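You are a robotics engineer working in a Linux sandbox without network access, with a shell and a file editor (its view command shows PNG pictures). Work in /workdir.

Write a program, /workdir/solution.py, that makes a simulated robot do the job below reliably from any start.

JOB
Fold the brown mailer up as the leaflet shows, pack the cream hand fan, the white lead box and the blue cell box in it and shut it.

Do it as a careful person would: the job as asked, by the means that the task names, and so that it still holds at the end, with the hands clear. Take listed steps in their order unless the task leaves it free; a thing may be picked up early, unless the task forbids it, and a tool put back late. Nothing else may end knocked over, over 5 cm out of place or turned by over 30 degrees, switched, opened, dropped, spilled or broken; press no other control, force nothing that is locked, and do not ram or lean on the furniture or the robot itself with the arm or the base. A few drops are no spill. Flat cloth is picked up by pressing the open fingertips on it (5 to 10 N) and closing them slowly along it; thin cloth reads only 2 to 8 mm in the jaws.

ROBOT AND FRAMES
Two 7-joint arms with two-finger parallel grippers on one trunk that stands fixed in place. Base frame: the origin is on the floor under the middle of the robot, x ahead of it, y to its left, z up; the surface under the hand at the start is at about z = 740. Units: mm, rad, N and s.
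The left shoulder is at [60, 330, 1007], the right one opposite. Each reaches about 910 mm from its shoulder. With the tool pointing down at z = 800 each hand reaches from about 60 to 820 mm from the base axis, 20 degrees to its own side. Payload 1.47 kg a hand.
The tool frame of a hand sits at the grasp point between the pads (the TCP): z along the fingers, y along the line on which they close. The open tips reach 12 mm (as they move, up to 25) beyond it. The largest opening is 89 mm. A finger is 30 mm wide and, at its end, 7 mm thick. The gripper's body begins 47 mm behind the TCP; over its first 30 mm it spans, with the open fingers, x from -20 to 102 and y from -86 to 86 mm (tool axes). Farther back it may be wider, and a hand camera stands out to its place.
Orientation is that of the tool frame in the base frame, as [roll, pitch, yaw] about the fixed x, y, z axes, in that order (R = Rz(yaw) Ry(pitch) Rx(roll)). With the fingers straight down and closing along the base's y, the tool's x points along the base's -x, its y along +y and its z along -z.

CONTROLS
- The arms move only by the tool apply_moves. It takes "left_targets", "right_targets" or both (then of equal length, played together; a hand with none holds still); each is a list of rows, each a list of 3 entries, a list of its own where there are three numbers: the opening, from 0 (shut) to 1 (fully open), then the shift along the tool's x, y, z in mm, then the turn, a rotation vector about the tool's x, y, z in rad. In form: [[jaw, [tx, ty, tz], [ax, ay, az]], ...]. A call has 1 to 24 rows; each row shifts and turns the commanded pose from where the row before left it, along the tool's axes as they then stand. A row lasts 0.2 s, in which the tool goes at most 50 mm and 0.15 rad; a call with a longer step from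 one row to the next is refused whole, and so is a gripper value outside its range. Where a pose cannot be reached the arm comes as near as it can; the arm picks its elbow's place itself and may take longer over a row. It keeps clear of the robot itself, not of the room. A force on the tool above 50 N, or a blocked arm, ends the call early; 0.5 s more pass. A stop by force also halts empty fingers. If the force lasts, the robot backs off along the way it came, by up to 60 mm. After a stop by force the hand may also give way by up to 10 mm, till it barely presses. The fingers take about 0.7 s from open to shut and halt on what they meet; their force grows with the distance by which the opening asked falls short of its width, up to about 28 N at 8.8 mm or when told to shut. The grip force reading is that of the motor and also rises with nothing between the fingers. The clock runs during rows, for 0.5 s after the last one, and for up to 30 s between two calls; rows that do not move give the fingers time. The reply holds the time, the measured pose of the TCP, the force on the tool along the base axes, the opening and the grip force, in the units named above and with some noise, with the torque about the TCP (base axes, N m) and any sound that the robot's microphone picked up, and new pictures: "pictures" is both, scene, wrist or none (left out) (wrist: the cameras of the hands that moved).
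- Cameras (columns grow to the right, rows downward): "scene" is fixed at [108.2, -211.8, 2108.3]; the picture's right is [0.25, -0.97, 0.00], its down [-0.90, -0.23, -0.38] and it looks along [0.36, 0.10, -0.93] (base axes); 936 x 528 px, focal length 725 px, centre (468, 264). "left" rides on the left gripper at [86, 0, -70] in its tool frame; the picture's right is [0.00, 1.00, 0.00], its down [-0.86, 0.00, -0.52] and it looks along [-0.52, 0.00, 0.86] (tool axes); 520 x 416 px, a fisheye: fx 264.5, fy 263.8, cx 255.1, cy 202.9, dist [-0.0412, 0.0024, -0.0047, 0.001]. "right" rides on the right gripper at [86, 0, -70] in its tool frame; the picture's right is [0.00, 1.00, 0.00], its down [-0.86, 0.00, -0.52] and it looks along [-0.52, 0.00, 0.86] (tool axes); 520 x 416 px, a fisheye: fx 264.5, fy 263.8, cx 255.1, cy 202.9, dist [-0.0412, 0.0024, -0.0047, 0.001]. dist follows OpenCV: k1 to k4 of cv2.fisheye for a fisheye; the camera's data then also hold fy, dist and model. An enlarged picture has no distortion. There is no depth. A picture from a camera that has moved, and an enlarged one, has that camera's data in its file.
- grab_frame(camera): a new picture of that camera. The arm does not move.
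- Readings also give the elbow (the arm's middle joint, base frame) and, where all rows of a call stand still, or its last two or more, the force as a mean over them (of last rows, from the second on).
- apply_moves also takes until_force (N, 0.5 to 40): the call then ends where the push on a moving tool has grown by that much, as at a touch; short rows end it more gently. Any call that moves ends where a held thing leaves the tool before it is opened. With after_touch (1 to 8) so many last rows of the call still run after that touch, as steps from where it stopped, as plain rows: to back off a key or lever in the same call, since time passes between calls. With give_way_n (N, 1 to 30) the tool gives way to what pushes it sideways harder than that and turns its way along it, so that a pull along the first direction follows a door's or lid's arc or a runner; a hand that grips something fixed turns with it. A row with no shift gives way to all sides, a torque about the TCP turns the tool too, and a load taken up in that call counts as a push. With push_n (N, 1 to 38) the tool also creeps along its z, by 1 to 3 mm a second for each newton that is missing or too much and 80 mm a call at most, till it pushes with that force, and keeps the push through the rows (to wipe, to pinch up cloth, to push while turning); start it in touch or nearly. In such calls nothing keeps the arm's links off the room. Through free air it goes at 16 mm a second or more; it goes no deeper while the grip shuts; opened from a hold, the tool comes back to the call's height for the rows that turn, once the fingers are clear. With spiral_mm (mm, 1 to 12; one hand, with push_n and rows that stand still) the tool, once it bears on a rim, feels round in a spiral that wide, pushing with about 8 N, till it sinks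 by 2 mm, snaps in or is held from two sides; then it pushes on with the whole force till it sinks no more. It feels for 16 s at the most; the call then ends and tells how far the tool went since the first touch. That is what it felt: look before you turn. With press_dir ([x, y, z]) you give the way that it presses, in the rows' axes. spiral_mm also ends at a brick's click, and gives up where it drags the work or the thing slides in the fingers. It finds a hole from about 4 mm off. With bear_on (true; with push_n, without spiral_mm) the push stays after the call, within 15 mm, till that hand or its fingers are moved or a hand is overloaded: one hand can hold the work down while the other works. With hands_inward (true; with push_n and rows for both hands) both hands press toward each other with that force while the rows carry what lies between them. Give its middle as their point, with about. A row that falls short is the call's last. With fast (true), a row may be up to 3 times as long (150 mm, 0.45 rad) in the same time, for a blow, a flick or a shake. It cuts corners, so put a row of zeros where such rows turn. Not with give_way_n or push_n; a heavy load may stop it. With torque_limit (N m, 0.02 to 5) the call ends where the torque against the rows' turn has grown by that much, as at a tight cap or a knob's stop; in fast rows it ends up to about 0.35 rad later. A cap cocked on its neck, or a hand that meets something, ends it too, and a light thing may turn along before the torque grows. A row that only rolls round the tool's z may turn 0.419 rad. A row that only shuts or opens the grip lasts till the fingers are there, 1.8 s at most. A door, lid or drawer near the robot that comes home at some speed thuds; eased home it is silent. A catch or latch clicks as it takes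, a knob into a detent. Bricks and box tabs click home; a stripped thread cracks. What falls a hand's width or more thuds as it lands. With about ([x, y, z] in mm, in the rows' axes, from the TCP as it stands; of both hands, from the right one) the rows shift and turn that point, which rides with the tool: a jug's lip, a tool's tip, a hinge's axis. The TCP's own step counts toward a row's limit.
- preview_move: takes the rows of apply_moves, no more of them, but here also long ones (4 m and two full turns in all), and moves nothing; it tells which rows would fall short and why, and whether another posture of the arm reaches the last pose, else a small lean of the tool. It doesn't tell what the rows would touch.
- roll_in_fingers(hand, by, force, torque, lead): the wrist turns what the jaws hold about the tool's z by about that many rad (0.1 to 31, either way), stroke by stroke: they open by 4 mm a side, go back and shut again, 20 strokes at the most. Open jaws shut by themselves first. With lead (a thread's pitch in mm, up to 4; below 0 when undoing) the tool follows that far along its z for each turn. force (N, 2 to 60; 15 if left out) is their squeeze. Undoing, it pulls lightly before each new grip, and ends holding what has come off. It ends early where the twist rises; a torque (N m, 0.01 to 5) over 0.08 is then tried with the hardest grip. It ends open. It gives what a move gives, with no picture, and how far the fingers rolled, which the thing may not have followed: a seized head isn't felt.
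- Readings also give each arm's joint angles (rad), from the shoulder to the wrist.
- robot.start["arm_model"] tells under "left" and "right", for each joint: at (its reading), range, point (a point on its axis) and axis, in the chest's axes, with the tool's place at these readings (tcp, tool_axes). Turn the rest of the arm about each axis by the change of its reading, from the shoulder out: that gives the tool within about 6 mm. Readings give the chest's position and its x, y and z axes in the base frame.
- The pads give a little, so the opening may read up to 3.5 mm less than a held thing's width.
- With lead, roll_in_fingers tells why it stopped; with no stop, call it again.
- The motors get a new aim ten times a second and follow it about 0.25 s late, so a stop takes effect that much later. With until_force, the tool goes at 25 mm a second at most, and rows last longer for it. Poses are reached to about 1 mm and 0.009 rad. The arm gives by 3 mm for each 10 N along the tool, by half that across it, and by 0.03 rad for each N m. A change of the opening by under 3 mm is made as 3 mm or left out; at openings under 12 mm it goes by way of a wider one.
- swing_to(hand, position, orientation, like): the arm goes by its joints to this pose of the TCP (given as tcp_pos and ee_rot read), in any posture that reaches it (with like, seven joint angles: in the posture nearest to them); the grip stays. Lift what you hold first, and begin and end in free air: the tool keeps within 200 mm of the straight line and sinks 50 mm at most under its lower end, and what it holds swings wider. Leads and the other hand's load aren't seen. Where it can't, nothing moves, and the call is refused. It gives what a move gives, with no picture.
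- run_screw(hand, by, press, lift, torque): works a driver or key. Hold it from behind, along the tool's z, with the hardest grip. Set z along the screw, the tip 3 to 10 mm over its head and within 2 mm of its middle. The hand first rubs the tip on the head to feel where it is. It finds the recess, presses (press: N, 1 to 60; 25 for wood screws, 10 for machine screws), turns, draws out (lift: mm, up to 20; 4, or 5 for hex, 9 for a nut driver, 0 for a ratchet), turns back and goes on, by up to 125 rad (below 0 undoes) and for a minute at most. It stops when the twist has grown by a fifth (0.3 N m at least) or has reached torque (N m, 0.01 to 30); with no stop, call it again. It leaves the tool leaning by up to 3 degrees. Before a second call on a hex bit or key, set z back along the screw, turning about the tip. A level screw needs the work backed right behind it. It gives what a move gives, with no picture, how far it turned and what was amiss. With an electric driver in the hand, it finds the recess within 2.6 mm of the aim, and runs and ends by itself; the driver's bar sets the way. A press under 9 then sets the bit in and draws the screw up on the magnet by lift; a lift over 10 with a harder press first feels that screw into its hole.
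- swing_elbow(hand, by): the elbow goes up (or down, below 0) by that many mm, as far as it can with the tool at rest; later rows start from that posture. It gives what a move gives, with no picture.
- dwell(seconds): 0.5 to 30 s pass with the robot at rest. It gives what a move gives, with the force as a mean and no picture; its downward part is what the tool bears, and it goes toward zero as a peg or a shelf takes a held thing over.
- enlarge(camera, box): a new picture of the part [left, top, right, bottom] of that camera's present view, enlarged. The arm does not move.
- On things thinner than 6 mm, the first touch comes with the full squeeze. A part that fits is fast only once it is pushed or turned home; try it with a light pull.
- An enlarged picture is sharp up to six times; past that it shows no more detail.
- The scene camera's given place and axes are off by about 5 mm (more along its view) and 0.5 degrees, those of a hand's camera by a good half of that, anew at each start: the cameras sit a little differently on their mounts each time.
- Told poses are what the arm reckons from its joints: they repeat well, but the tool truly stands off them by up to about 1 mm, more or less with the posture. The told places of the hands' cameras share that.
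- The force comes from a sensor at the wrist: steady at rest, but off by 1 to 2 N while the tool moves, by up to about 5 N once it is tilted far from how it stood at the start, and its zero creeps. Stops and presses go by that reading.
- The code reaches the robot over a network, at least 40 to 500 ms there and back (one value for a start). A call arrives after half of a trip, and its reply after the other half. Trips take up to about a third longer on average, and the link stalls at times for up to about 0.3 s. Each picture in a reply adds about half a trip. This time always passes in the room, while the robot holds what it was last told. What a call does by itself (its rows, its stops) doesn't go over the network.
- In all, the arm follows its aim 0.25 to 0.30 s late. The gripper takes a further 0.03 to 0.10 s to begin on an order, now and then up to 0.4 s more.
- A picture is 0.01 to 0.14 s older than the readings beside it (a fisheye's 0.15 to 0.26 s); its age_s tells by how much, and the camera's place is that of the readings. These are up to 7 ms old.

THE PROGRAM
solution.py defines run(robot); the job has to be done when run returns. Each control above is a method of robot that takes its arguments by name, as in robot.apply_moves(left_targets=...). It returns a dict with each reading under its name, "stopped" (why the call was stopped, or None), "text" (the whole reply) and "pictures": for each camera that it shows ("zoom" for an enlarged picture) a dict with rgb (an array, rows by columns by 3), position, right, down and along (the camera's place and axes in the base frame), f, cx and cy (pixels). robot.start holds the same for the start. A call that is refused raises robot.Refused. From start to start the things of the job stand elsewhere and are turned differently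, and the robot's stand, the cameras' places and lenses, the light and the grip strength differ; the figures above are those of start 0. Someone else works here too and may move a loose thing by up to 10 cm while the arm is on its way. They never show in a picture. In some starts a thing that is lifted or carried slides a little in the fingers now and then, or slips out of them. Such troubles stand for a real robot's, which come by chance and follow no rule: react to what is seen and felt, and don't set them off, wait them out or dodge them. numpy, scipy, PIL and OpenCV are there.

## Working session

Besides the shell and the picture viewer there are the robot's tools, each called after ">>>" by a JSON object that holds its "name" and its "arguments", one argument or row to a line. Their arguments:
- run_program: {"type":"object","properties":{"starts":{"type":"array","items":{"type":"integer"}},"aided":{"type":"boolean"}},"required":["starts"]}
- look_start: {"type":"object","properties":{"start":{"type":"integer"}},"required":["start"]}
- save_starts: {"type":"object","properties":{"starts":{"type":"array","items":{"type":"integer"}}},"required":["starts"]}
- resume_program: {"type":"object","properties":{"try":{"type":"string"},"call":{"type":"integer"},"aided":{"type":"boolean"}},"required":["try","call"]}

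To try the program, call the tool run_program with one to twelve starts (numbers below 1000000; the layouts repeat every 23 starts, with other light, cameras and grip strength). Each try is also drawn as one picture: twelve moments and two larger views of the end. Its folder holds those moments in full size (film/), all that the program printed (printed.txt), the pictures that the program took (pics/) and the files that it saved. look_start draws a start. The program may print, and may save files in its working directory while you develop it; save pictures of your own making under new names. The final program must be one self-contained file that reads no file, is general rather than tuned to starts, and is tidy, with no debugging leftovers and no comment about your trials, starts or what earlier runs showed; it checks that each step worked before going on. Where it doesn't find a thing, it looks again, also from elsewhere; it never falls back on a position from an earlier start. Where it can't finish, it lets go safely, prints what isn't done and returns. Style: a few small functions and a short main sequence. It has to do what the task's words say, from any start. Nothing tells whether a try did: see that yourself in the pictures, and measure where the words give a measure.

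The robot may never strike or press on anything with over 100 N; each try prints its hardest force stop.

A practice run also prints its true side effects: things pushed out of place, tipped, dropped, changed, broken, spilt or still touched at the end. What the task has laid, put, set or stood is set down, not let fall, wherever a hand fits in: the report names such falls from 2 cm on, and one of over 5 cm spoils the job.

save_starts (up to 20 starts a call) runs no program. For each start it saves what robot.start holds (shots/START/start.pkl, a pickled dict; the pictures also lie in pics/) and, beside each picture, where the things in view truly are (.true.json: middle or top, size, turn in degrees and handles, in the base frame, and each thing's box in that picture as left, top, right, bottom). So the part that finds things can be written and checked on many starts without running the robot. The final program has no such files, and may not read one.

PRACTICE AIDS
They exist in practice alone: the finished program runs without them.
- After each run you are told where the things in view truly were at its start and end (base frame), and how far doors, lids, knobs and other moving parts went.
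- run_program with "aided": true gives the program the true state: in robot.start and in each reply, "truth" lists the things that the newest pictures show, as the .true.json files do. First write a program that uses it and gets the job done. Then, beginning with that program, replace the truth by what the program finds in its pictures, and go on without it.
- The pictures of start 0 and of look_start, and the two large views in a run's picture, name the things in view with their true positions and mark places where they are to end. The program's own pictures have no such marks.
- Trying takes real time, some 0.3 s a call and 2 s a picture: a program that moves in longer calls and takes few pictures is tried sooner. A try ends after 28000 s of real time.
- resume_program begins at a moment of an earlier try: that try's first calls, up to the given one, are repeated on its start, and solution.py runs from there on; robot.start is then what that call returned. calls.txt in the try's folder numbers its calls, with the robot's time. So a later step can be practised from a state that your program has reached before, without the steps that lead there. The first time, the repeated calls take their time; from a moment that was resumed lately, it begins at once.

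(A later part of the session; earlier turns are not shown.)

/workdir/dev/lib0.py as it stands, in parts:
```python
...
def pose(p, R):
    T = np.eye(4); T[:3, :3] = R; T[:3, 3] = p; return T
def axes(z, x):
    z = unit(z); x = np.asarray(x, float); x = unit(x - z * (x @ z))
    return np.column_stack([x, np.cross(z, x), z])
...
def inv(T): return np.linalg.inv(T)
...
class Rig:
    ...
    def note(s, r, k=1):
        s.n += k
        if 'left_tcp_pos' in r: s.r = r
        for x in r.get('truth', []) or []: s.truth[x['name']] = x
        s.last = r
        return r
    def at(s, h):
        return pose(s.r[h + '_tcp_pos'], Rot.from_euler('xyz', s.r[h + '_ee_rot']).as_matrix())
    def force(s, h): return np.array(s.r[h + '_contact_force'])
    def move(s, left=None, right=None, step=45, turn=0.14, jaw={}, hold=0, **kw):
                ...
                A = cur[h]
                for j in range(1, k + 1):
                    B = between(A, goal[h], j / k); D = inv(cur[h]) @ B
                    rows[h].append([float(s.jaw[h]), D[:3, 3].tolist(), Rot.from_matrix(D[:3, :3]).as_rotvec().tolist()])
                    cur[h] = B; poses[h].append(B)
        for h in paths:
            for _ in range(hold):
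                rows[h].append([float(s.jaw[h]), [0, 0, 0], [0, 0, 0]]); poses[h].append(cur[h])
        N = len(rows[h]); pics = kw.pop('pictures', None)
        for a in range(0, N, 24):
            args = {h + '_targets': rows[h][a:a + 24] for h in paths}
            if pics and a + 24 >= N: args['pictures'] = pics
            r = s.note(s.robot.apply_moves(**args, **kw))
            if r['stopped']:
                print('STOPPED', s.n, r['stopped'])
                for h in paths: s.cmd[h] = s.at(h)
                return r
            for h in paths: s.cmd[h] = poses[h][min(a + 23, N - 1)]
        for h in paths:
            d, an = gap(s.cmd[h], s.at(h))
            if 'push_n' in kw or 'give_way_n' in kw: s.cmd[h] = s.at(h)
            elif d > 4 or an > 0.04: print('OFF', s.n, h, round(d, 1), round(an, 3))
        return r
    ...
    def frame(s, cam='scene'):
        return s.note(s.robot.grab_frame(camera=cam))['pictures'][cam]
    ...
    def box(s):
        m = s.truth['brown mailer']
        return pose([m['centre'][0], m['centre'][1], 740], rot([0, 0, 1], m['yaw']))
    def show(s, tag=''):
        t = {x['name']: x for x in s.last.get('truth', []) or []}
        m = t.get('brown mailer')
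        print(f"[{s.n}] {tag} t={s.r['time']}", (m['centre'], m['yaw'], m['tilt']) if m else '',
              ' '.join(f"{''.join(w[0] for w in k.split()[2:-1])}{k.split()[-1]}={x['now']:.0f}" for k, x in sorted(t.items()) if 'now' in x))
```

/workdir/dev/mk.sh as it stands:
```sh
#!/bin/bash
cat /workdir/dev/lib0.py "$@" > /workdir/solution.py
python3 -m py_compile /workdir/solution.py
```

>>> {"name": "run_program", "arguments": {
  "starts": [5],
  "aided": true
}}

```text
start 5: the program ran to its end; ended at 95 s after 56 calls; force stops 0; side effects: mailer is still touched; picture: runs/006_start5/film.png
truly, at the start (base frame, mm): brown mailer middle [514.0, 52.0, 741.0], turned -69.0 degrees; cream hand fan middle [646.0, 377.0, 761.0], turned -78.0 degrees; brown mailer inside top [518.0, 54.0, 743.0], turned -69.0 degrees; white lead box middle [451.0, -251.0, 750.0], turned 117.0 degrees; blue cell box middle [658.0, -346.0, 751.0], turned -169.0 degrees; brown mailer left wall top middle [445.0, 229.0, 741.0], turned to 0.0 degrees (shut 90.0, open 0.0); brown mailer left outer wall middle [458.0, 194.0, 741.0], turned to 0.0 degrees (shut 90.0, open 0.0); brown mailer left inner wall middle [432.0, 263.0, 741.0], turned to 0.0 degrees (shut 90.0, open 0.0); brown mailer left front ear middle [358.0, 152.0, 741.0], turned to -0.0 degrees (shut 90.0, open 0.0); brown mailer right front ear middle [467.0, -127.0, 741.0], turned to -0.0 degrees (shut 90.0, open 0.0); brown mailer left back ear middle [561.0, 232.0, 741.0], turned to 0.0 degrees (shut 90.0, open 0.0); brown mailer right wall top middle [583.0, -125.0, 741.0], turned to 0.0 degrees (shut 90.0, open 0.0); brown mailer right inner wall middle [596.0, -159.0, 741.0], turned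 to 0.0 degrees (shut 90.0, open 0.0); brown mailer right outer wall middle [569.0, -90.0, 741.0], turned to 0.0 degrees (shut 90.0, open 0.0); brown mailer front wall middle [411.0, 12.0, 741.0], turned to 0.0 degrees (shut 90.0, open 0.0); brown mailer back wall middle [617.0, 92.0, 741.0], turned to -0.0 degrees (shut 90.0, open 0.0)
truly, at the end (base frame, mm): brown mailer middle [515.0, 51.0, 741.0], turned -69.0 degrees; cream hand fan middle [646.0, 377.0, 761.0], turned -78.0 degrees; brown mailer inside top [519.0, 53.0, 743.0], turned -69.0 degrees; white lead box middle [451.0, -251.0, 750.0], turned 117.0 degrees; blue cell box middle [658.0, -346.0, 751.0], turned -169.0 degrees; brown mailer front wall middle [412.0, 11.0, 742.0], turned to 0.9 degrees (shut 90.0, open 0.0); brown mailer back wall middle [618.0, 91.0, 741.0], turned to 0.0 degrees (shut 90.0, open 0.0); brown mailer right front ear middle [468.0, -128.0, 742.0], turned to -0.0 degrees (shut 90.0, open 0.0); brown mailer right outer wall middle [571.0, -91.0, 741.0], turned to 0.0 degrees (shut 90.0, open 0.0); brown mailer right back ear middle [671.0, -49.0, 741.0], turned to 0.0 degrees (shut 90.0, open 0.0); brown mailer lid middle [720.0, 131.0, 741.0], turned to -0.0 degrees (shut 90.0, open 0.0); brown mailer left outer wall middle [460.0, 193.0, 741.0], turned to 0.0 degrees (shut 90.0, open 0.0); brown mailer right wall top middle [584.0, -126.0, 742.0], turned to -0.0 degrees (shut 90.0, open 0.0); brown mailer left back ear middle [562.0, 231.0, 742.0], turned to 0.0 degrees (shut 90.0, open 0.0); brown mailer left front ear middle [359.0, 151.0, 742.0], turned to -0.0 degrees (shut 90.0, open 0.0); brown mailer right lid wing middle [770.0, 8.0, 741.0], turned to 0.0 degrees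 (shut 90.0, open 0.0)
truly, parts that move: brown mailer left wall top turns from 90 (shut) to 0 (open) degrees: 0 at the start, 0 to 0 on the way, 0 at the end; brown mailer left outer wall turns from 90 (shut) to 0 (open) degrees: 0 at the start, 0 to 0 on the way, 0 at the end; brown mailer left inner wall turns from 90 (shut) to 0 (open) degrees: 0 at the start, 0 to 0 on the way, 0 at the end; brown mailer left front ear turns from 90 (shut) to 0 (open) degrees: -0 at the start, -0 to -0 on the way, -0 at the end; brown mailer right front ear turns from 90 (shut) to 0 (open) degrees: -0 at the start, -0 to -0 on the way, -0 at the end; brown mailer left back ear turns from 90 (shut) to 0 (open) degrees: 0 at the start, 0 to 0 on the way, 0 at the end; brown mailer right wall top turns from 90 (shut) to 0 (open) degrees: 0 at the start, 0 to 0 on the way, -0 at the end; brown mailer right inner wall turns from 90 (shut) to 0 (open) degrees: 0 at the start, 0 to 0 on the way, 0 at the end
5.0, 52.0, 741.0], -69.0, 0) bwall=0 fwall=1 lbear=0 lfear=-0 lowall=0 lid=-0 rbear=0 rfear=0 rlwing=0 rowall=0 rwtop=-0
30 [  29.8 -148.6   33.8] [-0.3  0.   0.1]
[21]  t=23.5 ([515.0, 52.0, 741.0], -69.0, 0) bwall=0 fwall=1 lbear=0 lfear=-0 lowall=0 lid=-0 rbear=0 rfear=0 rlwing=0 rowall=0 rwtop=-0
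45 [  29.7 -123.9   31.8] [-0.3  0.   0.2]
60 [  29.5 -111.1   31.3] [-0.4  0.   0.5]
[24] pushed t=26.6 ([515.0, 52.0, 741.0], -69.0, 0) bwall=0 fwall=1 lbear=0 lfear=-0 lowall=0 lid=-0 rbear=0 rfear=-0 rlwing=0 rowall=0 rwtop=-0
[26] released t=28.0 ([515.0, 52.0, 741.0], -69.0, 0) bwall=0 fwall=1 lbear=0 lfear=-0 lowall=0 lid=-0 rbear=0 rfear=-0 rlwing=0 rowall=0 rwtop=-0
[28] later t=38.6 ([515.0, 52.0, 741.0], -69.0, 0) bwall=0 fwall=1 lbear=0 lfear=-0 lowall=0 lid=-0 rbear=0 rfear=-0 rlwing=0 rowall=0 rwtop=-0
60 [  29.8 -111.6   31.9] [-0.4 -0.3  0.4]
75 [  29.5 -102.1   31.6] [-0.1 -0.2  0.4]
90 [ 29.9 -94.2  31.7] [-0.3  0.   0.6]
[33] pushed t=44.2 ([515.0, 52.0, 741.0], -69.0, 0) bwall=0 fwall=1 lbear=0 lfear=-0 lowall=0 lid=-0 rbear=0 rfear=-0 rlwing=0 rowall=0 rwtop=-0
[35] released t=45.7 ([515.0, 52.0, 741.0], -69.0, 0) bwall=0 fwall=1 lbear=0 lfear=-0 lowall=0 lid=-0 rbear=0 rfear=-0 rlwing=0 rowall=0 rwtop=-0
[37] later t=56.4 ([515.0, 51.0, 741.0], -69.0, 0) bwall=0 fwall=1 lbear=0 lfear=-0 lowall=0 lid=-0 rbear=0 rfear=-0 rlwing=0 rowall=0 rwtop=-0
90 [ 29.8 -94.6  31.8] [-0.2  0.3  0.4]
105 [ 29.6 -86.3  31.1] [-0.1 -0.1  0.3]
120 [ 30.  -77.2  31.8] [0.1 0.2 0.5]
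[42] pushed t=62.4 ([515.0, 51.0, 741.0], -69.0, 0) bwall=0 fwall=1 lbear=0 lfear=-0 lowall=0 lid=-0 rbear=0 rfear=-0 rlwing=0 rowall=0 rwtop=-0
[44] released t=64.1 ([515.0, 51.0, 741.0], -69.0, 0) bwall=0 fwall=1 lbear=0 lfear=-0 lowall=0 lid=-0 rbear=0 rfear=-0 rlwing=0 rowall=0 rwtop=-0
[46] later t=74.8 ([515.0, 51.0, 741.0], -69.0, 0) bwall=0 fwall=1 lbear=0 lfear=-0 lowall=0 lid=-0 rbear=0 rfear=-0 rlwing=0 rowall=0 rwtop=-0
110 [ 30.  -83.8  31.8] [-0.3  0.1  0.4]
125 [ 29.7 -73.4  31.9] [-0.1  0.3  0.6]
140 [ 29.3 -58.8  31.8] [-0.2  0.3  0.1]
[51] pushed t=81.3 ([515.0, 51.0, 741.0], -69.0, 0) bwall=0 fwall=1 lbear=0 lfear=-0 lowall=0 lid=-0 rbear=0 rfear=-0 rlwing=0 rowall=0 rwtop=-0
[53] released t=83.4 ([515.0, 51.0, 741.0], -69.0, 0) bwall=0 fwall=1 lbear=0 lfear=-0 lowall=0 lid=-0 rbear=0 rfear=-0 rlwing=0 rowall=0 rwtop=-0
[55] later t=94.1 ([515.0, 51.0, 741.0], -69.0, 0) bwall=0 fwall=1 lbear=0 lfear=-0 lowall=0 lid=-0 rbear=0 rfear=-0 rlwing=0 rowall=0 rwtop=-0
```

```bash
cd /workdir; d=$(ls -d runs/* | tail -1); head -42 $d/printed.txt | cut -c1-200
```

```text
OFF 1 left 19.7 0.072
OFF 2 left 20.3 0.072
left press [18.2 45.7  2.7] [-5.7 -2.9 20.5]
right [  29.8 -166.2    1.3] [-0.2  0.2  0.5]
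edge -161 [  29.4 -161.1    1.2] [-0.3  0.   0.4] [-5.6 -2.8 20.5]
edge -160 [  29.9 -159.8    0.6] [-0.1  0.   0.4] [-5.7 -3.2 20.7]
edge -159 [  30.  -159.     0.8] [-0.2 -0.2  0.5] [-5.6 -2.8 20.5]
edge -158.5 [  29.7 -158.8    0.8] [-0.3 -0.2  0.5] [-5.4 -2.7 20.5]
edge -158 [  30.1 -158.8    0.6] [-0.4 -1.4  0.6] [-5.2 -2.7 20.5]
edge -157.5 [  30.1 -158.8    0.7] [-0.2 -2.1  0.5] [-5.1 -2.7 20.4]
edge -157 [  30.  -158.7    0.6] [ 0.5 -4.8  1.2] [-5.3 -2.6 20.4]
L 65.1
3 [  30.  -158.7    3.5] [ 0.3 -3.7 -0.7]
[13]  t=16.6 ([514.0, 52.0, 741.0], -69.0, 0) bwall=0 fwall=2 lbear=0 lfear=-0 lowall=0 lid=-0 rbear=0 rfear=0 rlwing=0 rowall=0 rwtop=-0
6 [  29.5 -156.6    8. ] [-0.3 -0.1  0.2]
[15]  t=18.1 ([515.0, 52.0, 741.0], -69.0, 0) bwall=0 fwall=1 lbear=0 lfear=-0 lowall=0 lid=-0 rbear=0 rfear=0 rlwing=0 rowall=0 rwtop=-0
10 [  29.7 -156.    12.2] [-0.4  0.   0.2]
[17]  t=19.6 ([515.0, 52.0, 741.0], -69.0, 0) bwall=0 fwall=1 lbear=0 lfear=-0 lowall=0 lid=-0 rbear=0 rfear=0 rlwing=0 rowall=0 rwtop=-0
20 [  29.5 -153.5   23.1] [0.  0.  0.3]
[19]  t=21.6 ([515.0, 52.0, 741.0], -69.0, 0) bwall=0 fwall=1 lbear=0 lfear=-0 lowall=0 lid=-0 rbear=0 rfear=0 rlwing=0 rowall=0 rwtop=-0
30 [  29.8 -148.6   33.8] [-0.3  0.   0.1]
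[21]  t=23.5 ([515.0, 52.0, 741.0], -69.0, 0) bwall=0 fwall=1 lbear=0 lfear=-0 lowall=0 lid=-0 rbear=0 rfear=0 rlwing=0 rowall=0 rwtop=-0
45 [  29.7 -123.9   31.8] [-0.3  0.   0.2]
60 [  29.5 -111.1   31.3] [-0.4  0.   0.5]
[24] pushed t=26.6 ([515.0, 52.0, 741.0], -69.0, 0) bwall=0 fwall=1 lbear=0 lfear=-0 lowall=0 lid=-0 rbear=0 rfear=-0 rlwing=0 rowall=0 rwtop=-0
[26] released t=28.0 ([515.0, 52.0, 741.0], -69.0, 0) bwall=0 fwall=1 lbear=0 lfear=-0 lowall=0 lid=-0 rbear=0 rfear=-0 rlwing=0 rowall=0 rwtop=-0
[28] later t=38.6 ([515.0, 52.0, 741.0], -69.0, 0) bwall=0 fwall=1 lbear=0 lfear=-0 lowall=0 lid=-0 rbear=0 rfear=-0 rlwing=0 rowall=0 rwtop=-0
60 [  29.8 -111.6   31.9] [-0.4 -0.3  0.4]
75 [  29.5 -102.1   31.6] [-0.1 -0.2  0.4]
90 [ 29.9 -94.2  31.7] [-0.3  0.   0.6]
[33] pushed t=44.2 ([515.0, 52.0, 741.0], -69.0, 0) bwall=0 fwall=1 lbear=0 lfear=-0 lowall=0 lid=-0 rbear=0 rfear=-0 rlwing=0 rowall=0 rwtop=-0
[35] released t=45.7 ([515.0, 52.0, 741.0], -69.0, 0) bwall=0 fwall=1 lbear=0 lfear=-0 lowall=0 lid=-0 rbear=0 rfear=-0 rlwing=0 rowall=0 rwtop=-0
[37] later t=56.4 ([515.0, 51.0, 741.0], -69.0, 0) bwall=0 fwall=1 lbear=0 lfear=-0 lowall=0 lid=-0 rbear=0 rfear=-0 rlwing=0 rowall=0 rwtop=-0
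90 [ 29.8 -94.6  31.8] [-0.2  0.3  0.4]
105 [ 29.6 -86.3  31.1] [-0.1 -0.1  0.3]
120 [ 30.  -77.2  31.8] [0.1 0.2 0.5]
[42] pushed t=62.4 ([515.0, 51.0, 741.0], -69.0, 0) bwall=0 fwall=1 lbear=0 lfear=-0 lowall=0 lid=-0 rbear=0 rfear=-0 rlwing=0 rowall=0 rwtop=-0
[44] released t=64.1 ([515.0, 51.0, 741.0], -69.0, 0) bwall=0 fwall=1 lbear=0 lfear=-0 lowall=0 lid=-0 rbear=0 rfear=-0 rlwing=0 rowall=0 rwtop=-0
[46] later t=74.8 ([515.0, 51.0, 741.0], -69.0, 0) bwall=0 fwall=1 lbear=0 lfear=-0 lowall=0 lid=-0 rbear=0 rfear=-0 rlwing=0 rowall=0 rwtop=-0
110 [ 30.  -83.8  31.8] [-0.3  0.1  0.4]
125 [ 29.7 -73.4  31.9] [-0.1  0.3  0.6]
140 [ 29.3 -58.8  31.8] [-0.2  0.3  0.1]
```

```bash
cd /workdir; sed -i "s/print('OFF', s.n, h, round(d, 1), round(an, 3))/print('OFF', s.n, h, round(d, 1), round(an, 3), [l for l in r['text'].split('\\\\n') if not l.startswith(('left_', 'right_', 'chest', 'time'))])/" dev/lib0.py; grep -n OFF dev/lib0.py
cat > dev/e2.py <<'EOF'
TIP = 24.5
def run(robot):
    g = Rig(robot); B = g.box()
    def P(u, v, z, x=(1, 0, 0), zd=(0, 0, -1)):
        R = axes(zd, x); return B @ pose(np.array([u, v, z]) - TIP * R[:, 2], R)
    def F(h): return B[:3, :3].T @ g.force(h)
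    def loc(h):
        T = inv(B) @ g.at(h); return T[:3, 3] + TIP * T[:3, 2]
    xl = (-1, 0, 0); U = 30
    g.move(left=P(0, 55, 60, xl), right=P(U, -170, 60), jaw=dict(left=0, right=0))
    print(g.r['text'])
    g.move(left=P(0, 55, 6, xl), right=P(U, -156, 5))
    g.move(left=g.cmd['left'], push_n=25, bear_on=True, hold=8); print('left press', loc('left'), F('left'))
    z0 = 0.6
    g.move(right=P(U, -156, z0)); print('right', loc('right'), F('right'))
    for v in (-151, -150, -149, -148, -147, -146):
        g.move(right=P(U, v, z0)); print('edge', v, loc('right'), F('right'), F('left'))
        if F('right')[1] < -6: break
    W = 6.5
    L = -76.4 - (v + W)
    print('L', L)
    def arc(a, dl=0): 
        a = np.radians(a); return P(U, -76.4 - (L + dl) * np.cos(a) - W, z0 + (L + dl) * np.sin(a))
    for a in (3, 6, 10, 20, 30):
        g.move(right=arc(a, 0), step=3); print(a, loc('right'), F('right'))
    g.frame(); g.show()
    if g.truth['brown mailer front wall']['now'] < 10: return
    def push(a, z=40):
        return P(U, -76.4 - z / np.tan(np.radians(a)) - W - 1.5, z + 1.5)
    for top in (60, 90, 120):
        for a in range(45 if top == 60 else top - 30, top + 1, 15):
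            g.move(right=push(a, 30), step=10); print(a, loc('right'), F('right'))
        g.frame(); g.show('pushed')
        g.move(right=P(U, -165, 20), step=20)
        g.frame(); g.show('released')
        if top == 120:
            g.note(robot.dwell(seconds=10))
            g.frame(); g.show('later')
EOF
dev/mk.sh dev/e2.py
```

```text
67:            elif d > 4 or an > 0.04: print('OFF', s.n, h, round(d, 1), round(an, 3), [l for l in r['text'].split('\n') if not l.startswith(('left_', 'right_', 'chest', 'time'))])
```

>>> {"name": "run_program", "arguments": {
  "starts": [5],
  "aided": true
}}

```text
start 5: the program ran to its end; ended at 21 s after 16 calls; force stops 0; side effects: mailer is still touched; picture: runs/007_start5/film.png
truly, at the start (base frame, mm): brown mailer middle [514.0, 52.0, 741.0], turned -69.0 degrees; cream hand fan middle [646.0, 377.0, 761.0], turned -78.0 degrees; brown mailer inside top [518.0, 54.0, 743.0], turned -69.0 degrees; white lead box middle [451.0, -251.0, 750.0], turned 117.0 degrees; blue cell box middle [658.0, -346.0, 751.0], turned -169.0 degrees; brown mailer left wall top middle [445.0, 229.0, 741.0], turned to 0.0 degrees (shut 90.0, open 0.0); brown mailer left outer wall middle [458.0, 194.0, 741.0], turned to 0.0 degrees (shut 90.0, open 0.0); brown mailer left inner wall middle [432.0, 263.0, 741.0], turned to 0.0 degrees (shut 90.0, open 0.0); brown mailer left front ear middle [358.0, 152.0, 741.0], turned to -0.0 degrees (shut 90.0, open 0.0); brown mailer right front ear middle [467.0, -127.0, 741.0], turned to -0.0 degrees (shut 90.0, open 0.0); brown mailer left back ear middle [561.0, 232.0, 741.0], turned to 0.0 degrees (shut 90.0, open 0.0); brown mailer right wall top middle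 [583.0, -125.0, 741.0], turned to 0.0 degrees (shut 90.0, open 0.0); brown mailer right inner wall middle [596.0, -159.0, 741.0], turned to 0.0 degrees (shut 90.0, open 0.0); brown mailer right outer wall middle [569.0, -90.0, 741.0], turned to 0.0 degrees (shut 90.0, open 0.0); brown mailer front wall middle [411.0, 12.0, 741.0], turned to 0.0 degrees (shut 90.0, open 0.0); brown mailer back wall middle [617.0, 92.0, 741.0], turned to -0.0 degrees (shut 90.0, open 0.0)
truly, at the end (base frame, mm): brown mailer middle [514.0, 52.0, 741.0], turned -69.0 degrees; cream hand fan middle [646.0, 377.0, 761.0], turned -78.0 degrees; brown mailer inside top [518.0, 54.0, 743.0], turned -69.0 degrees; white lead box middle [451.0, -251.0, 750.0], turned 117.0 degrees; blue cell box middle [658.0, -346.0, 751.0], turned -169.0 degrees; brown mailer back wall middle [617.0, 92.0, 741.0], turned to 0.0 degrees (shut 90.0, open 0.0); brown mailer left outer wall middle [459.0, 194.0, 741.0], turned to 0.0 degrees (shut 90.0, open 0.0); brown mailer left back ear middle [561.0, 231.0, 741.0], turned to 0.0 degrees (shut 90.0, open 0.0); brown mailer front wall middle [411.0, 12.0, 741.0], turned to 0.0 degrees (shut 90.0, open 0.0); brown mailer right front ear middle [467.0, -127.0, 742.0], turned to -0.0 degrees (shut 90.0, open 0.0); brown mailer left wall top middle [445.0, 229.0, 742.0], turned to -0.0 degrees (shut 90.0, open 0.0); brown mailer lid middle [718.0, 132.0, 742.0], turned to -0.0 degrees (shut 90.0, open 0.0); brown mailer right outer wall middle [569.0, -90.0, 741.0], turned to 0.0 degrees (shut 90.0, open 0.0); brown mailer right back ear middle [670.0, -48.0, 742.0], turned to 0.0 degrees (shut 90.0, open 0.0); brown mailer left front ear middle [358.0,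 152.0, 741.0], turned to 0.0 degrees (shut 90.0, open 0.0); brown mailer left inner wall middle [432.0, 263.0, 742.0], turned to -0.0 degrees (shut 90.0, open 0.0)
truly, parts that move: brown mailer left wall top turns from 90 (shut) to 0 (open) degrees: 0 at the start, 0 to 0 on the way, -0 at the end; brown mailer left outer wall turns from 90 (shut) to 0 (open) degrees: 0 at the start, 0 to 0 on the way, 0 at the end; brown mailer left inner wall turns from 90 (shut) to 0 (open) degrees: 0 at the start, 0 to 0 on the way, -0 at the end; brown mailer left front ear turns from 90 (shut) to 0 (open) degrees: -0 at the start, -0 to -0 on the way, 0 at the end; brown mailer right front ear turns from 90 (shut) to 0 (open) degrees: -0 at the start, -0 to -0 on the way, -0 at the end; brown mailer left back ear turns from 90 (shut) to 0 (open) degrees: 0 at the start, 0 to 0 on the way, 0 at the end; brown mailer right wall top turns from 90 (shut) to 0 (open) degrees: 0 at the start, 0 to 0 on the way, 0 at the end; brown mailer right inner wall turns from 90 (shut) to 0 (open) degrees: 0 at the start, 0 to 0 on the way, 0 at the end
d out of reach, approached as far as the arm can: row 1 (row 1: joint 7 at its end (1 is at the shoulder); short by 21.0 mm and 0.0 rad)', "left joints allow a turn about the tool's z of: [0.0, -6.283]", "right joints allow a turn about the tool's z of: [6.109, 0.0]"]
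left press [-25.4  41.6  11.1] [0.2 0.  0.1]
OFF 4 right 99.1 0.386 ["right joints allow a turn about the tool's z of: [6.109, 0.0]"]
right [  66.  -173.2   91.4] [-0.4 -0.2  0.5]
OFF 5 right 100.0 0.386 ['right hand out of reach, approached as far as the arm can: row 1 (row 1: joint 7 at its end (1 is at the shoulder); short by 5.0 mm and 0.0 rad)', "right joints allow a turn about the tool's z of: [6.109, 0.0]"]
edge -151 [  66.  -172.4   91.5] [-0.4  0.   0.4] [-3.6 -1.5 13.4]
OFF 6 right 99.9 0.386 ["right joints allow a turn about the tool's z of: [6.109, 0.0]"]
edge -150 [  66.2 -171.5   91.2] [-0.2 -0.   0.5] [-3.2 -1.4 12.9]
OFF 7 right 100.9 0.386 ["right joints allow a turn about the tool's z of: [6.109, 0.0]"]
edge -149 [  64.8 -170.4   92.9] [-0.6  0.3  0.3] [-3.4 -1.4 13. ]
OFF 8 right 99.8 0.395 ["right joints allow a turn about the tool's z of: [6.109, 0.0]"]
edge -148 [  67.4 -170.    90.6] [0.  0.1 0.4] [-3.1 -1.1 12.7]
OFF 9 right 101.4 0.39 ["right joints allow a turn about the tool's z of: [6.109, 0.0]"]
edge -147 [  65.  -169.5   93.1] [-0.3  0.   0.4] [-3.2 -1.4 13.1]
OFF 10 right 101.7 0.39 ["right joints allow a turn about the tool's z of: [6.109, 0.0]"]
edge -146 [  65.5 -168.5   93.3] [0.1 0.2 0.5] [-3.2 -1.3 13.1]
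L 63.099999999999994
OFF 11 right 101.8 0.39 ["right joints allow a turn about the tool's z of: [6.109, 0.0]"]
3 [  65.9 -168.    96.6] [0.  0.  0.2]
OFF 12 right 101.6 0.39 ["right joints allow a turn about the tool's z of: [6.109, 0.0]"]
6 [  65.6 -167.9   99.8] [-0.3  0.   0.2]
OFF 13 right 101.0 0.392 ["right joints allow a turn about the tool's z of: [6.109, 0.0]"]
10 [  68.3 -166.8  102.5] [-0.4  0.3  0.1]
OFF 14 right 101.5 0.389 ["right joints allow a turn about the tool's z of: [6.109, 0.0]"]
20 [  68.4 -164.3  113.6] [-0.3  0.2  0.4]
OFF 15 right 96.1 0.389 ['right hand out of reach, approached as far as the arm can: row 2 (row 2: joint 7 at its end (1 is at the shoulder); short by 4.0 mm and 0.0 rad)', "right joints allow a turn about the tool's z of: [6.109, 0.0]"]
30 [  69.7 -163.6  115.8] [-0.2  0.1  0.2]
[16]  t=21.1 ([514.0, 52.0, 741.0], -69.0, 0) bwall=0 fwall=0 lbear=0 lfear=0 liwall=-0 lowall=0 lwtop=-0 lid=-0 rbear=0 rfear=-0 rowall=0
```

```bash
cd /workdir; d=$(ls -d runs/* | tail -1); cat $d/printed.txt | cut -c1-400
```

```text
OFF 1 left 43.4 0.173 ['right hand out of reach, approached as far as the arm can: row 12 (row 12: joint 7 at its end (1 is at the shoulder); short by 15.0 mm and 0.105 rad)', "left joints allow a turn about the tool's z of: [0.0, -6.283]", "right joints allow a turn about the tool's z of: [6.109, 0.0]"]
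OFF 1 right 56.0 0.378 ['right hand out of reach, approached as far as the arm can: row 12 (row 12: joint 7 at its end (1 is at the shoulder); short by 15.0 mm and 0.105 rad)', "left joints allow a turn about the tool's z of: [0.0, -6.283]", "right joints allow a turn about the tool's z of: [6.109, 0.0]"]
time: 3.9
left_tcp_pos: [543.5, 90.7, 856.9]
left_ee_rot: [3.14, 0.002, 2.11]
left_contact_force: [0.0, 0.0, 0.1]
left_wrist_torque: [0.0, 0.0, 0.0]
left_finger_gap: 0.0
left_grasp_force: 22.3
left_joint angles: [2.524, -1.033, -1.705, 1.833, -1.073, 1.323, -3.058]
left_elbow: [298.1, 435.2, 1150.9]
right_tcp_pos: [375.2, -71.4, 867.7]
right_ee_rot: [-3.138, 0.0, -1.582]
right_contact_force: [0.0, 0.3, 0.4]
right_wrist_torque: [-0.04, -0.02, 0.0]
right_finger_gap: 0.0
right_grasp_force: 19.3
right_joint angles: [2.515, -1.773, -1.187, 2.288, -1.477, 1.993, -3.061]
right_elbow: [324.0, -461.0, 966.9]
right hand out of reach, approached as far as the arm can: row 12 (row 12: joint 7 at its end (1 is at the shoulder); short by 15.0 mm and 0.105 rad)
left joints allow a turn about the tool's z of: [0.0, -6.283]
right joints allow a turn about the tool's z of: [6.109, 0.0]
chest position: [-0.0, -0.1, 1007.2]
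chest axes: [[1.0, 0.0, 0.0], [0.0, 1.0, 0.0], [0.0, 0.0, 1.0]]
OFF 2 left 66.2 0.173 ['right hand out of reach, approached as far as the arm can: row 1 (row 1: joint 7 at its end (1 is at the shoulder); short by 21.0 mm and 0.0 rad)', "left joints allow a turn about the tool's z of: [0.0, -6.283]", "right joints allow a turn about the tool's z of: [6.109, 0.0]"]
OFF 2 right 98.8 0.386 ['right hand out of reach, approached as far as the arm can: row 1 (row 1: joint 7 at its end (1 is at the shoulder); short by 21.0 mm and 0.0 rad)', "left joints allow a turn about the tool's z of: [0.0, -6.283]", "right joints allow a turn about the tool's z of: [6.109, 0.0]"]
left press [-25.4  41.6  11.1] [0.2 0.  0.1]
OFF 4 right 99.1 0.386 ["right joints allow a turn about the tool's z of: [6.109, 0.0]"]
right [  66.  -173.2   91.4] [-0.4 -0.2  0.5]
OFF 5 right 100.0 0.386 ['right hand out of reach, approached as far as the arm can: row 1 (row 1: joint 7 at its end (1 is at the shoulder); short by 5.0 mm and 0.0 rad)', "right joints allow a turn about the tool's z of: [6.109, 0.0]"]
edge -151 [  66.  -172.4   91.5] [-0.4  0.   0.4] [-3.6 -1.5 13.4]
OFF 6 right 99.9 0.386 ["right joints allow a turn about the tool's z of: [6.109, 0.0]"]
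edge -150 [  66.2 -171.5   91.2] [-0.2 -0.   0.5] [-3.2 -1.4 12.9]
OFF 7 right 100.9 0.386 ["right joints allow a turn about the tool's z of: [6.109, 0.0]"]
edge -149 [  64.8 -170.4   92.9] [-0.6  0.3  0.3] [-3.4 -1.4 13. ]
OFF 8 right 99.8 0.395 ["right joints allow a turn about the tool's z of: [6.109, 0.0]"]
edge -148 [  67.4 -170.    90.6] [0.  0.1 0.4] [-3.1 -1.1 12.7]
OFF 9 right 101.4 0.39 ["right joints allow a turn about the tool's z of: [6.109, 0.0]"]
edge -147 [  65.  -169.5   93.1] [-0.3  0.   0.4] [-3.2 -1.4 13.1]
OFF 10 right 101.7 0.39 ["right joints allow a turn about the tool's z of: [6.109, 0.0]"]
edge -146 [  65.5 -168.5   93.3] [0.1 0.2 0.5] [-3.2 -1.3 13.1]
L 63.099999999999994
OFF 11 right 101.8 0.39 ["right joints allow a turn about the tool's z of: [6.109, 0.0]"]
3 [  65.9 -168.    96.6] [0.  0.  0.2]
OFF 12 right 101.6 0.39 ["right joints allow a turn about the tool's z of: [6.109, 0.0]"]
6 [  65.6 -167.9   99.8] [-0.3  0.   0.2]
OFF 13 right 101.0 0.392 ["right joints allow a turn about the tool's z of: [6.109, 0.0]"]
10 [  68.3 -166.8  102.5] [-0.4  0.3  0.1]
OFF 14 right 101.5 0.389 ["right joints allow a turn about the tool's z of: [6.109, 0.0]"]
20 [  68.4 -164.3  113.6] [-0.3  0.2  0.4]
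OFF 15 right 96.1 0.389 ['right hand out of reach, approached as far as the arm can: row 2 (row 2: joint 7 at its end (1 is at the shoulder); short by 4.0 mm and 0.0 rad)', "right joints allow a turn about the tool's z of: [6.109, 0.0]"]
30 [  69.7 -163.6  115.8] [-0.2  0.1  0.2]
[16]  t=21.1 ([514.0, 52.0, 741.0], -69.0, 0) bwall=0 fwall=0 lbear=0 lfear=0 liwall=-0 lowall=0 lwtop=-0 lid=-0 rbear=0 rfear=-0 rowall=0
```

```bash
cd /workdir; cat > dev/kin_test.py <<'EOF'
import pickle, numpy as np
from scipy.spatial.transform import Rotation as Rot
np.set_printoptions(precision=3,suppress=True,linewidth=200)
def fk(m,q):
    T=np.eye(4); pts=[];axs=[]
    for p,a,q0,qi in zip(m['point'],m['axis'],m['at'],q):
        p=np.array(p);a=np.array(a)/np.linalg.norm(a)
        pts.append(T[:3,:3]@p+T[:3,3]); axs.append(T[:3,:3]@a)
        R=Rot.from_rotvec(a*(qi-q0)).as_matrix(); E=np.eye(4);E[:3,:3]=R;E[:3,3]=p-R@p
        T=T@E
    M=np.eye(4);M[:3,:3]=np.array(m['tool_axes']).T;M[:3,3]=m['tcp']
    return T@M,np.array(pts),np.array(axs)
for s in (0,5,18):
    st=pickle.load(open(f'shots/{s}/start.pkl','rb'))
    for h in('left','right'):
        m=st['arm_model'][h]
        T,p,a=fk(m,np.zeros(7))
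        if s==0: print(h);print(T);print(np.c_[p,a])
        else: print(s,h,T[:3,3],m['at'])
m=pickle.load(open(f'shots/5/start.pkl','rb'))['arm_model']
print(fk(m['left'],[2.524, -1.033, -1.705, 1.833, -1.073, 1.323, -3.058])[0][:3,3]+[0,0,1007],[543.5, 90.7, 856.9])
print(fk(m['right'],[2.515, -1.773, -1.187, 2.288, -1.477, 1.993, -3.061])[0][:3,3]+[0,0,1007],[375.2, -71.4, 867.7])
for s in range(23):
    st=pickle.load(open(f'shots/{s}/start.pkl','rb'))
    print(s,np.array(st['left_joint angles']),np.array(st['right_joint angles']))
EOF
python3 dev/kin_test.py
cat > dev/orthos.py <<'EOF'
import pickle,cv2,numpy as np
out=[]
for s in range(23):
    c=pickle.load(open(f'shots/{s}/start.pkl','rb'))['pictures']['scene']
    y,x=np.meshgrid(np.arange(950,-800,-4.),np.arange(1150,-50,-4.))
    P=np.stack([x,y,0*x+740],-1); d=P-c['position']; z=d@c['along']
    o=cv2.remap(c['rgb'],(c['cx']+c['f']*(d@c['right'])/z).astype('f'),(c['cy']+c['f']*(d@c['down'])/z).astype('f'),cv2.INTER_LINEAR)[:,:,::-1].copy()
    for k in range(0,1150,200): cv2.line(o,(0,(1150-k)//4),(o.shape[1],(1150-k)//4),(0,150,150),1)
    for k in range(-800,950,200): cv2.line(o,((950-k)//4,0),((950-k)//4,o.shape[0]),(0,255,255) if k==0 else (0,150,150),1)
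    cv2.putText(o,str(s),(5,20),0,0.7,(0,255,255),2)
    out.append(o)
out.append(out[0]*0)
cv2.imwrite('dev/orthos.png',np.vstack([np.hstack(out[i*4:i*4+4]) for i in range(6)]))
EOF
python3 dev/orthos.py
```

```text
left
[[ -1.      0.      0.    -40.971]
 [ -0.     -1.      0.    329.942]
 [  0.      0.      1.    882.367]
 [  0.      0.      0.      1.   ]]
[[ 60.    330.      0.      0.      0.     -1.   ]
 [ 60.    330.      0.     -0.      1.      0.   ]
 [ 60.    329.974 292.972  -0.     -0.     -1.   ]
 [112.468 330.032 293.038  -0.      1.      0.   ]
 [ 35.007 329.961 635.586  -0.     -0.     -1.   ]
 [ 35.007 329.961 635.586  -0.      1.     -0.   ]
 [-41.    329.97  732.567  -0.     -0.     -1.   ]]
right
[[  -1.      -0.       0.     -40.989]
 [   0.      -1.      -0.    -330.104]
 [   0.      -0.       1.     882.329]
 [   0.       0.       0.       1.   ]]
[[  60.    -330.       0.       0.       0.       1.   ]
 [  60.    -330.       0.       0.       1.       0.   ]
 [  60.04  -330.013  293.041    0.      -0.       1.   ]
 [ 112.486 -329.976  293.017    0.       1.       0.   ]
 [  35.02  -330.049  635.555    0.      -0.       1.   ]
 [  35.02  -330.049  635.555    0.       1.       0.   ]
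 [ -41.    -330.048  732.528    0.      -0.       1.   ]]
5 left [-40.897 330.075 882.411] [0.66392, -0.3646, -0.27262, 2.15199, -0.09896, 1.34251, -2.71119]
5 right [ -41.038 -329.924  882.227] [1.38754, -0.59306, -0.81856, 2.15915, -0.42586, 1.4275, -2.41362]
18 left [-40.864 329.987 882.35 ] [-0.91857, -0.64961, 0.41242, 2.49949, 0.25744, 1.26117, 2.47837]
18 right [ -40.92  -330.082  882.283] [0.70791, 0.28938, 0.08866, 1.48999, -0.02566, 1.36328, -2.34433]
[543.559  90.427 856.913] [543.5, 90.7, 856.9]
[374.58  -71.407 867.308] [375.2, -71.4, 867.7]
0 [ 0.387  0.124  0.283  1.869 -0.037  1.154 -2.459] [-1.227 -0.36   0.771  2.164  0.262  1.251  2.567]
1 [ 0.688 -0.267 -0.244  2.032 -0.066  1.37  -2.677] [ 0.96  -0.185 -0.447  2.023 -0.084  1.288 -2.599]
2 [ 0.689 -0.272 -0.25   2.091 -0.07   1.316 -2.677] [ 1.417 -0.497 -0.871  2.192 -0.391  1.304 -2.424]
3 [ 0.695 -0.168 -0.222  2.159 -0.04   1.147 -2.651] [ 1.398 -0.548 -0.836  2.162 -0.405  1.384 -2.421]
4 [ 0.679 -0.293 -0.26   2.173 -0.079  1.255 -2.688] [ 0.915 -0.173 -0.424  2.147 -0.079  1.152 -2.615]
5 [ 0.663 -0.365 -0.272  2.152 -0.099  1.342 -2.71 ] [ 1.388 -0.593 -0.819  2.159 -0.426  1.428 -2.414]
6 [ 0.473 -0.084  0.038  2.101  0.003  1.122 -2.632] [ 1.417 -0.524 -0.812  2.04  -0.374  1.485 -2.431]
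7 [ 1.299 -0.468 -0.991  2.091 -0.398  1.339 -2.684] [ 0.745 -0.141 -0.236  1.983 -0.035  1.297 -2.62 ]
8 [ 0.593 -0.101  0.14   1.824  0.014  1.417 -2.41 ] [-1.634 -0.278  0.569  2.267  0.164  1.115  1.986]
9 [ 0.649 -0.367 -0.26   2.072 -0.098  1.433 -2.719] [ 0.944 -0.178 -0.438  2.051 -0.079  1.253 -2.601]
10 [ 0.705 -0.127 -0.208  2.112 -0.028  1.155 -2.63 ] [-1.108  0.572  1.618  1.864 -0.588  1.349 -2.478]
11 [ 0.48  -0.066  0.056  1.986  0.003  1.222 -2.608] [ 1.29  -0.731 -0.737  2.194 -0.466  1.538 -2.428]
12 [ 0.696 -0.175 -0.222  2.131 -0.042  1.182 -2.648] [ 1.175 -0.424 -0.892  2.107 -0.337  1.326 -2.726]
13 [ 0.304  0.016  0.175  1.918 -0.002  1.21  -2.663] [ 1.148 -0.593 -0.885  2.189 -0.457  1.381 -2.691]
14 [ 2.225 -0.689 -1.672  1.742 -0.703  1.374 -2.454] [ 1.438 -0.433 -0.873  2.128 -0.339  1.318 -2.44 ]
15 [ 1.325 -0.555 -0.904  2.215 -0.445  1.318 -2.522] [ 0.822 -0.159 -0.314  2.012 -0.051  1.281 -2.616]
16 [ 0.656 -0.398 -0.29   2.241 -0.115  1.285 -2.721] [ 1.433 -0.447 -0.86   2.105 -0.342  1.353 -2.44 ]
17 [ 0.675 -0.304 -0.25   2.033 -0.075  1.405 -2.693] [ 1.384 -0.593 -0.808  2.142 -0.421  1.447 -2.417]
18 [-0.918 -0.649  0.412  2.499  0.258  1.262  2.478] [ 0.709  0.29   0.089  1.491 -0.026  1.363 -2.344]
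19 [ 0.101  0.105  0.443  1.861 -0.044  1.189 -2.576] [-1.112 -0.59   0.771  2.142  0.401  1.457  2.66 ]
20 [ 0.744 -0.267 -0.089  2.035 -0.024  1.374 -2.478] [ 1.393 -0.559 -0.789  2.046 -0.387  1.515 -2.433]
21 [ 1.061 -0.365 -0.379  2.066 -0.134  1.417 -2.417] [ 1.677 -0.468 -1.477  1.988 -0.496  1.241 -2.756]
22 [ 0.895 -0.614 -0.496  2.183 -0.278  1.515 -2.646] [ 0.846 -0.316 -0.195  2.063 -0.061  1.389 -2.47 ]
```

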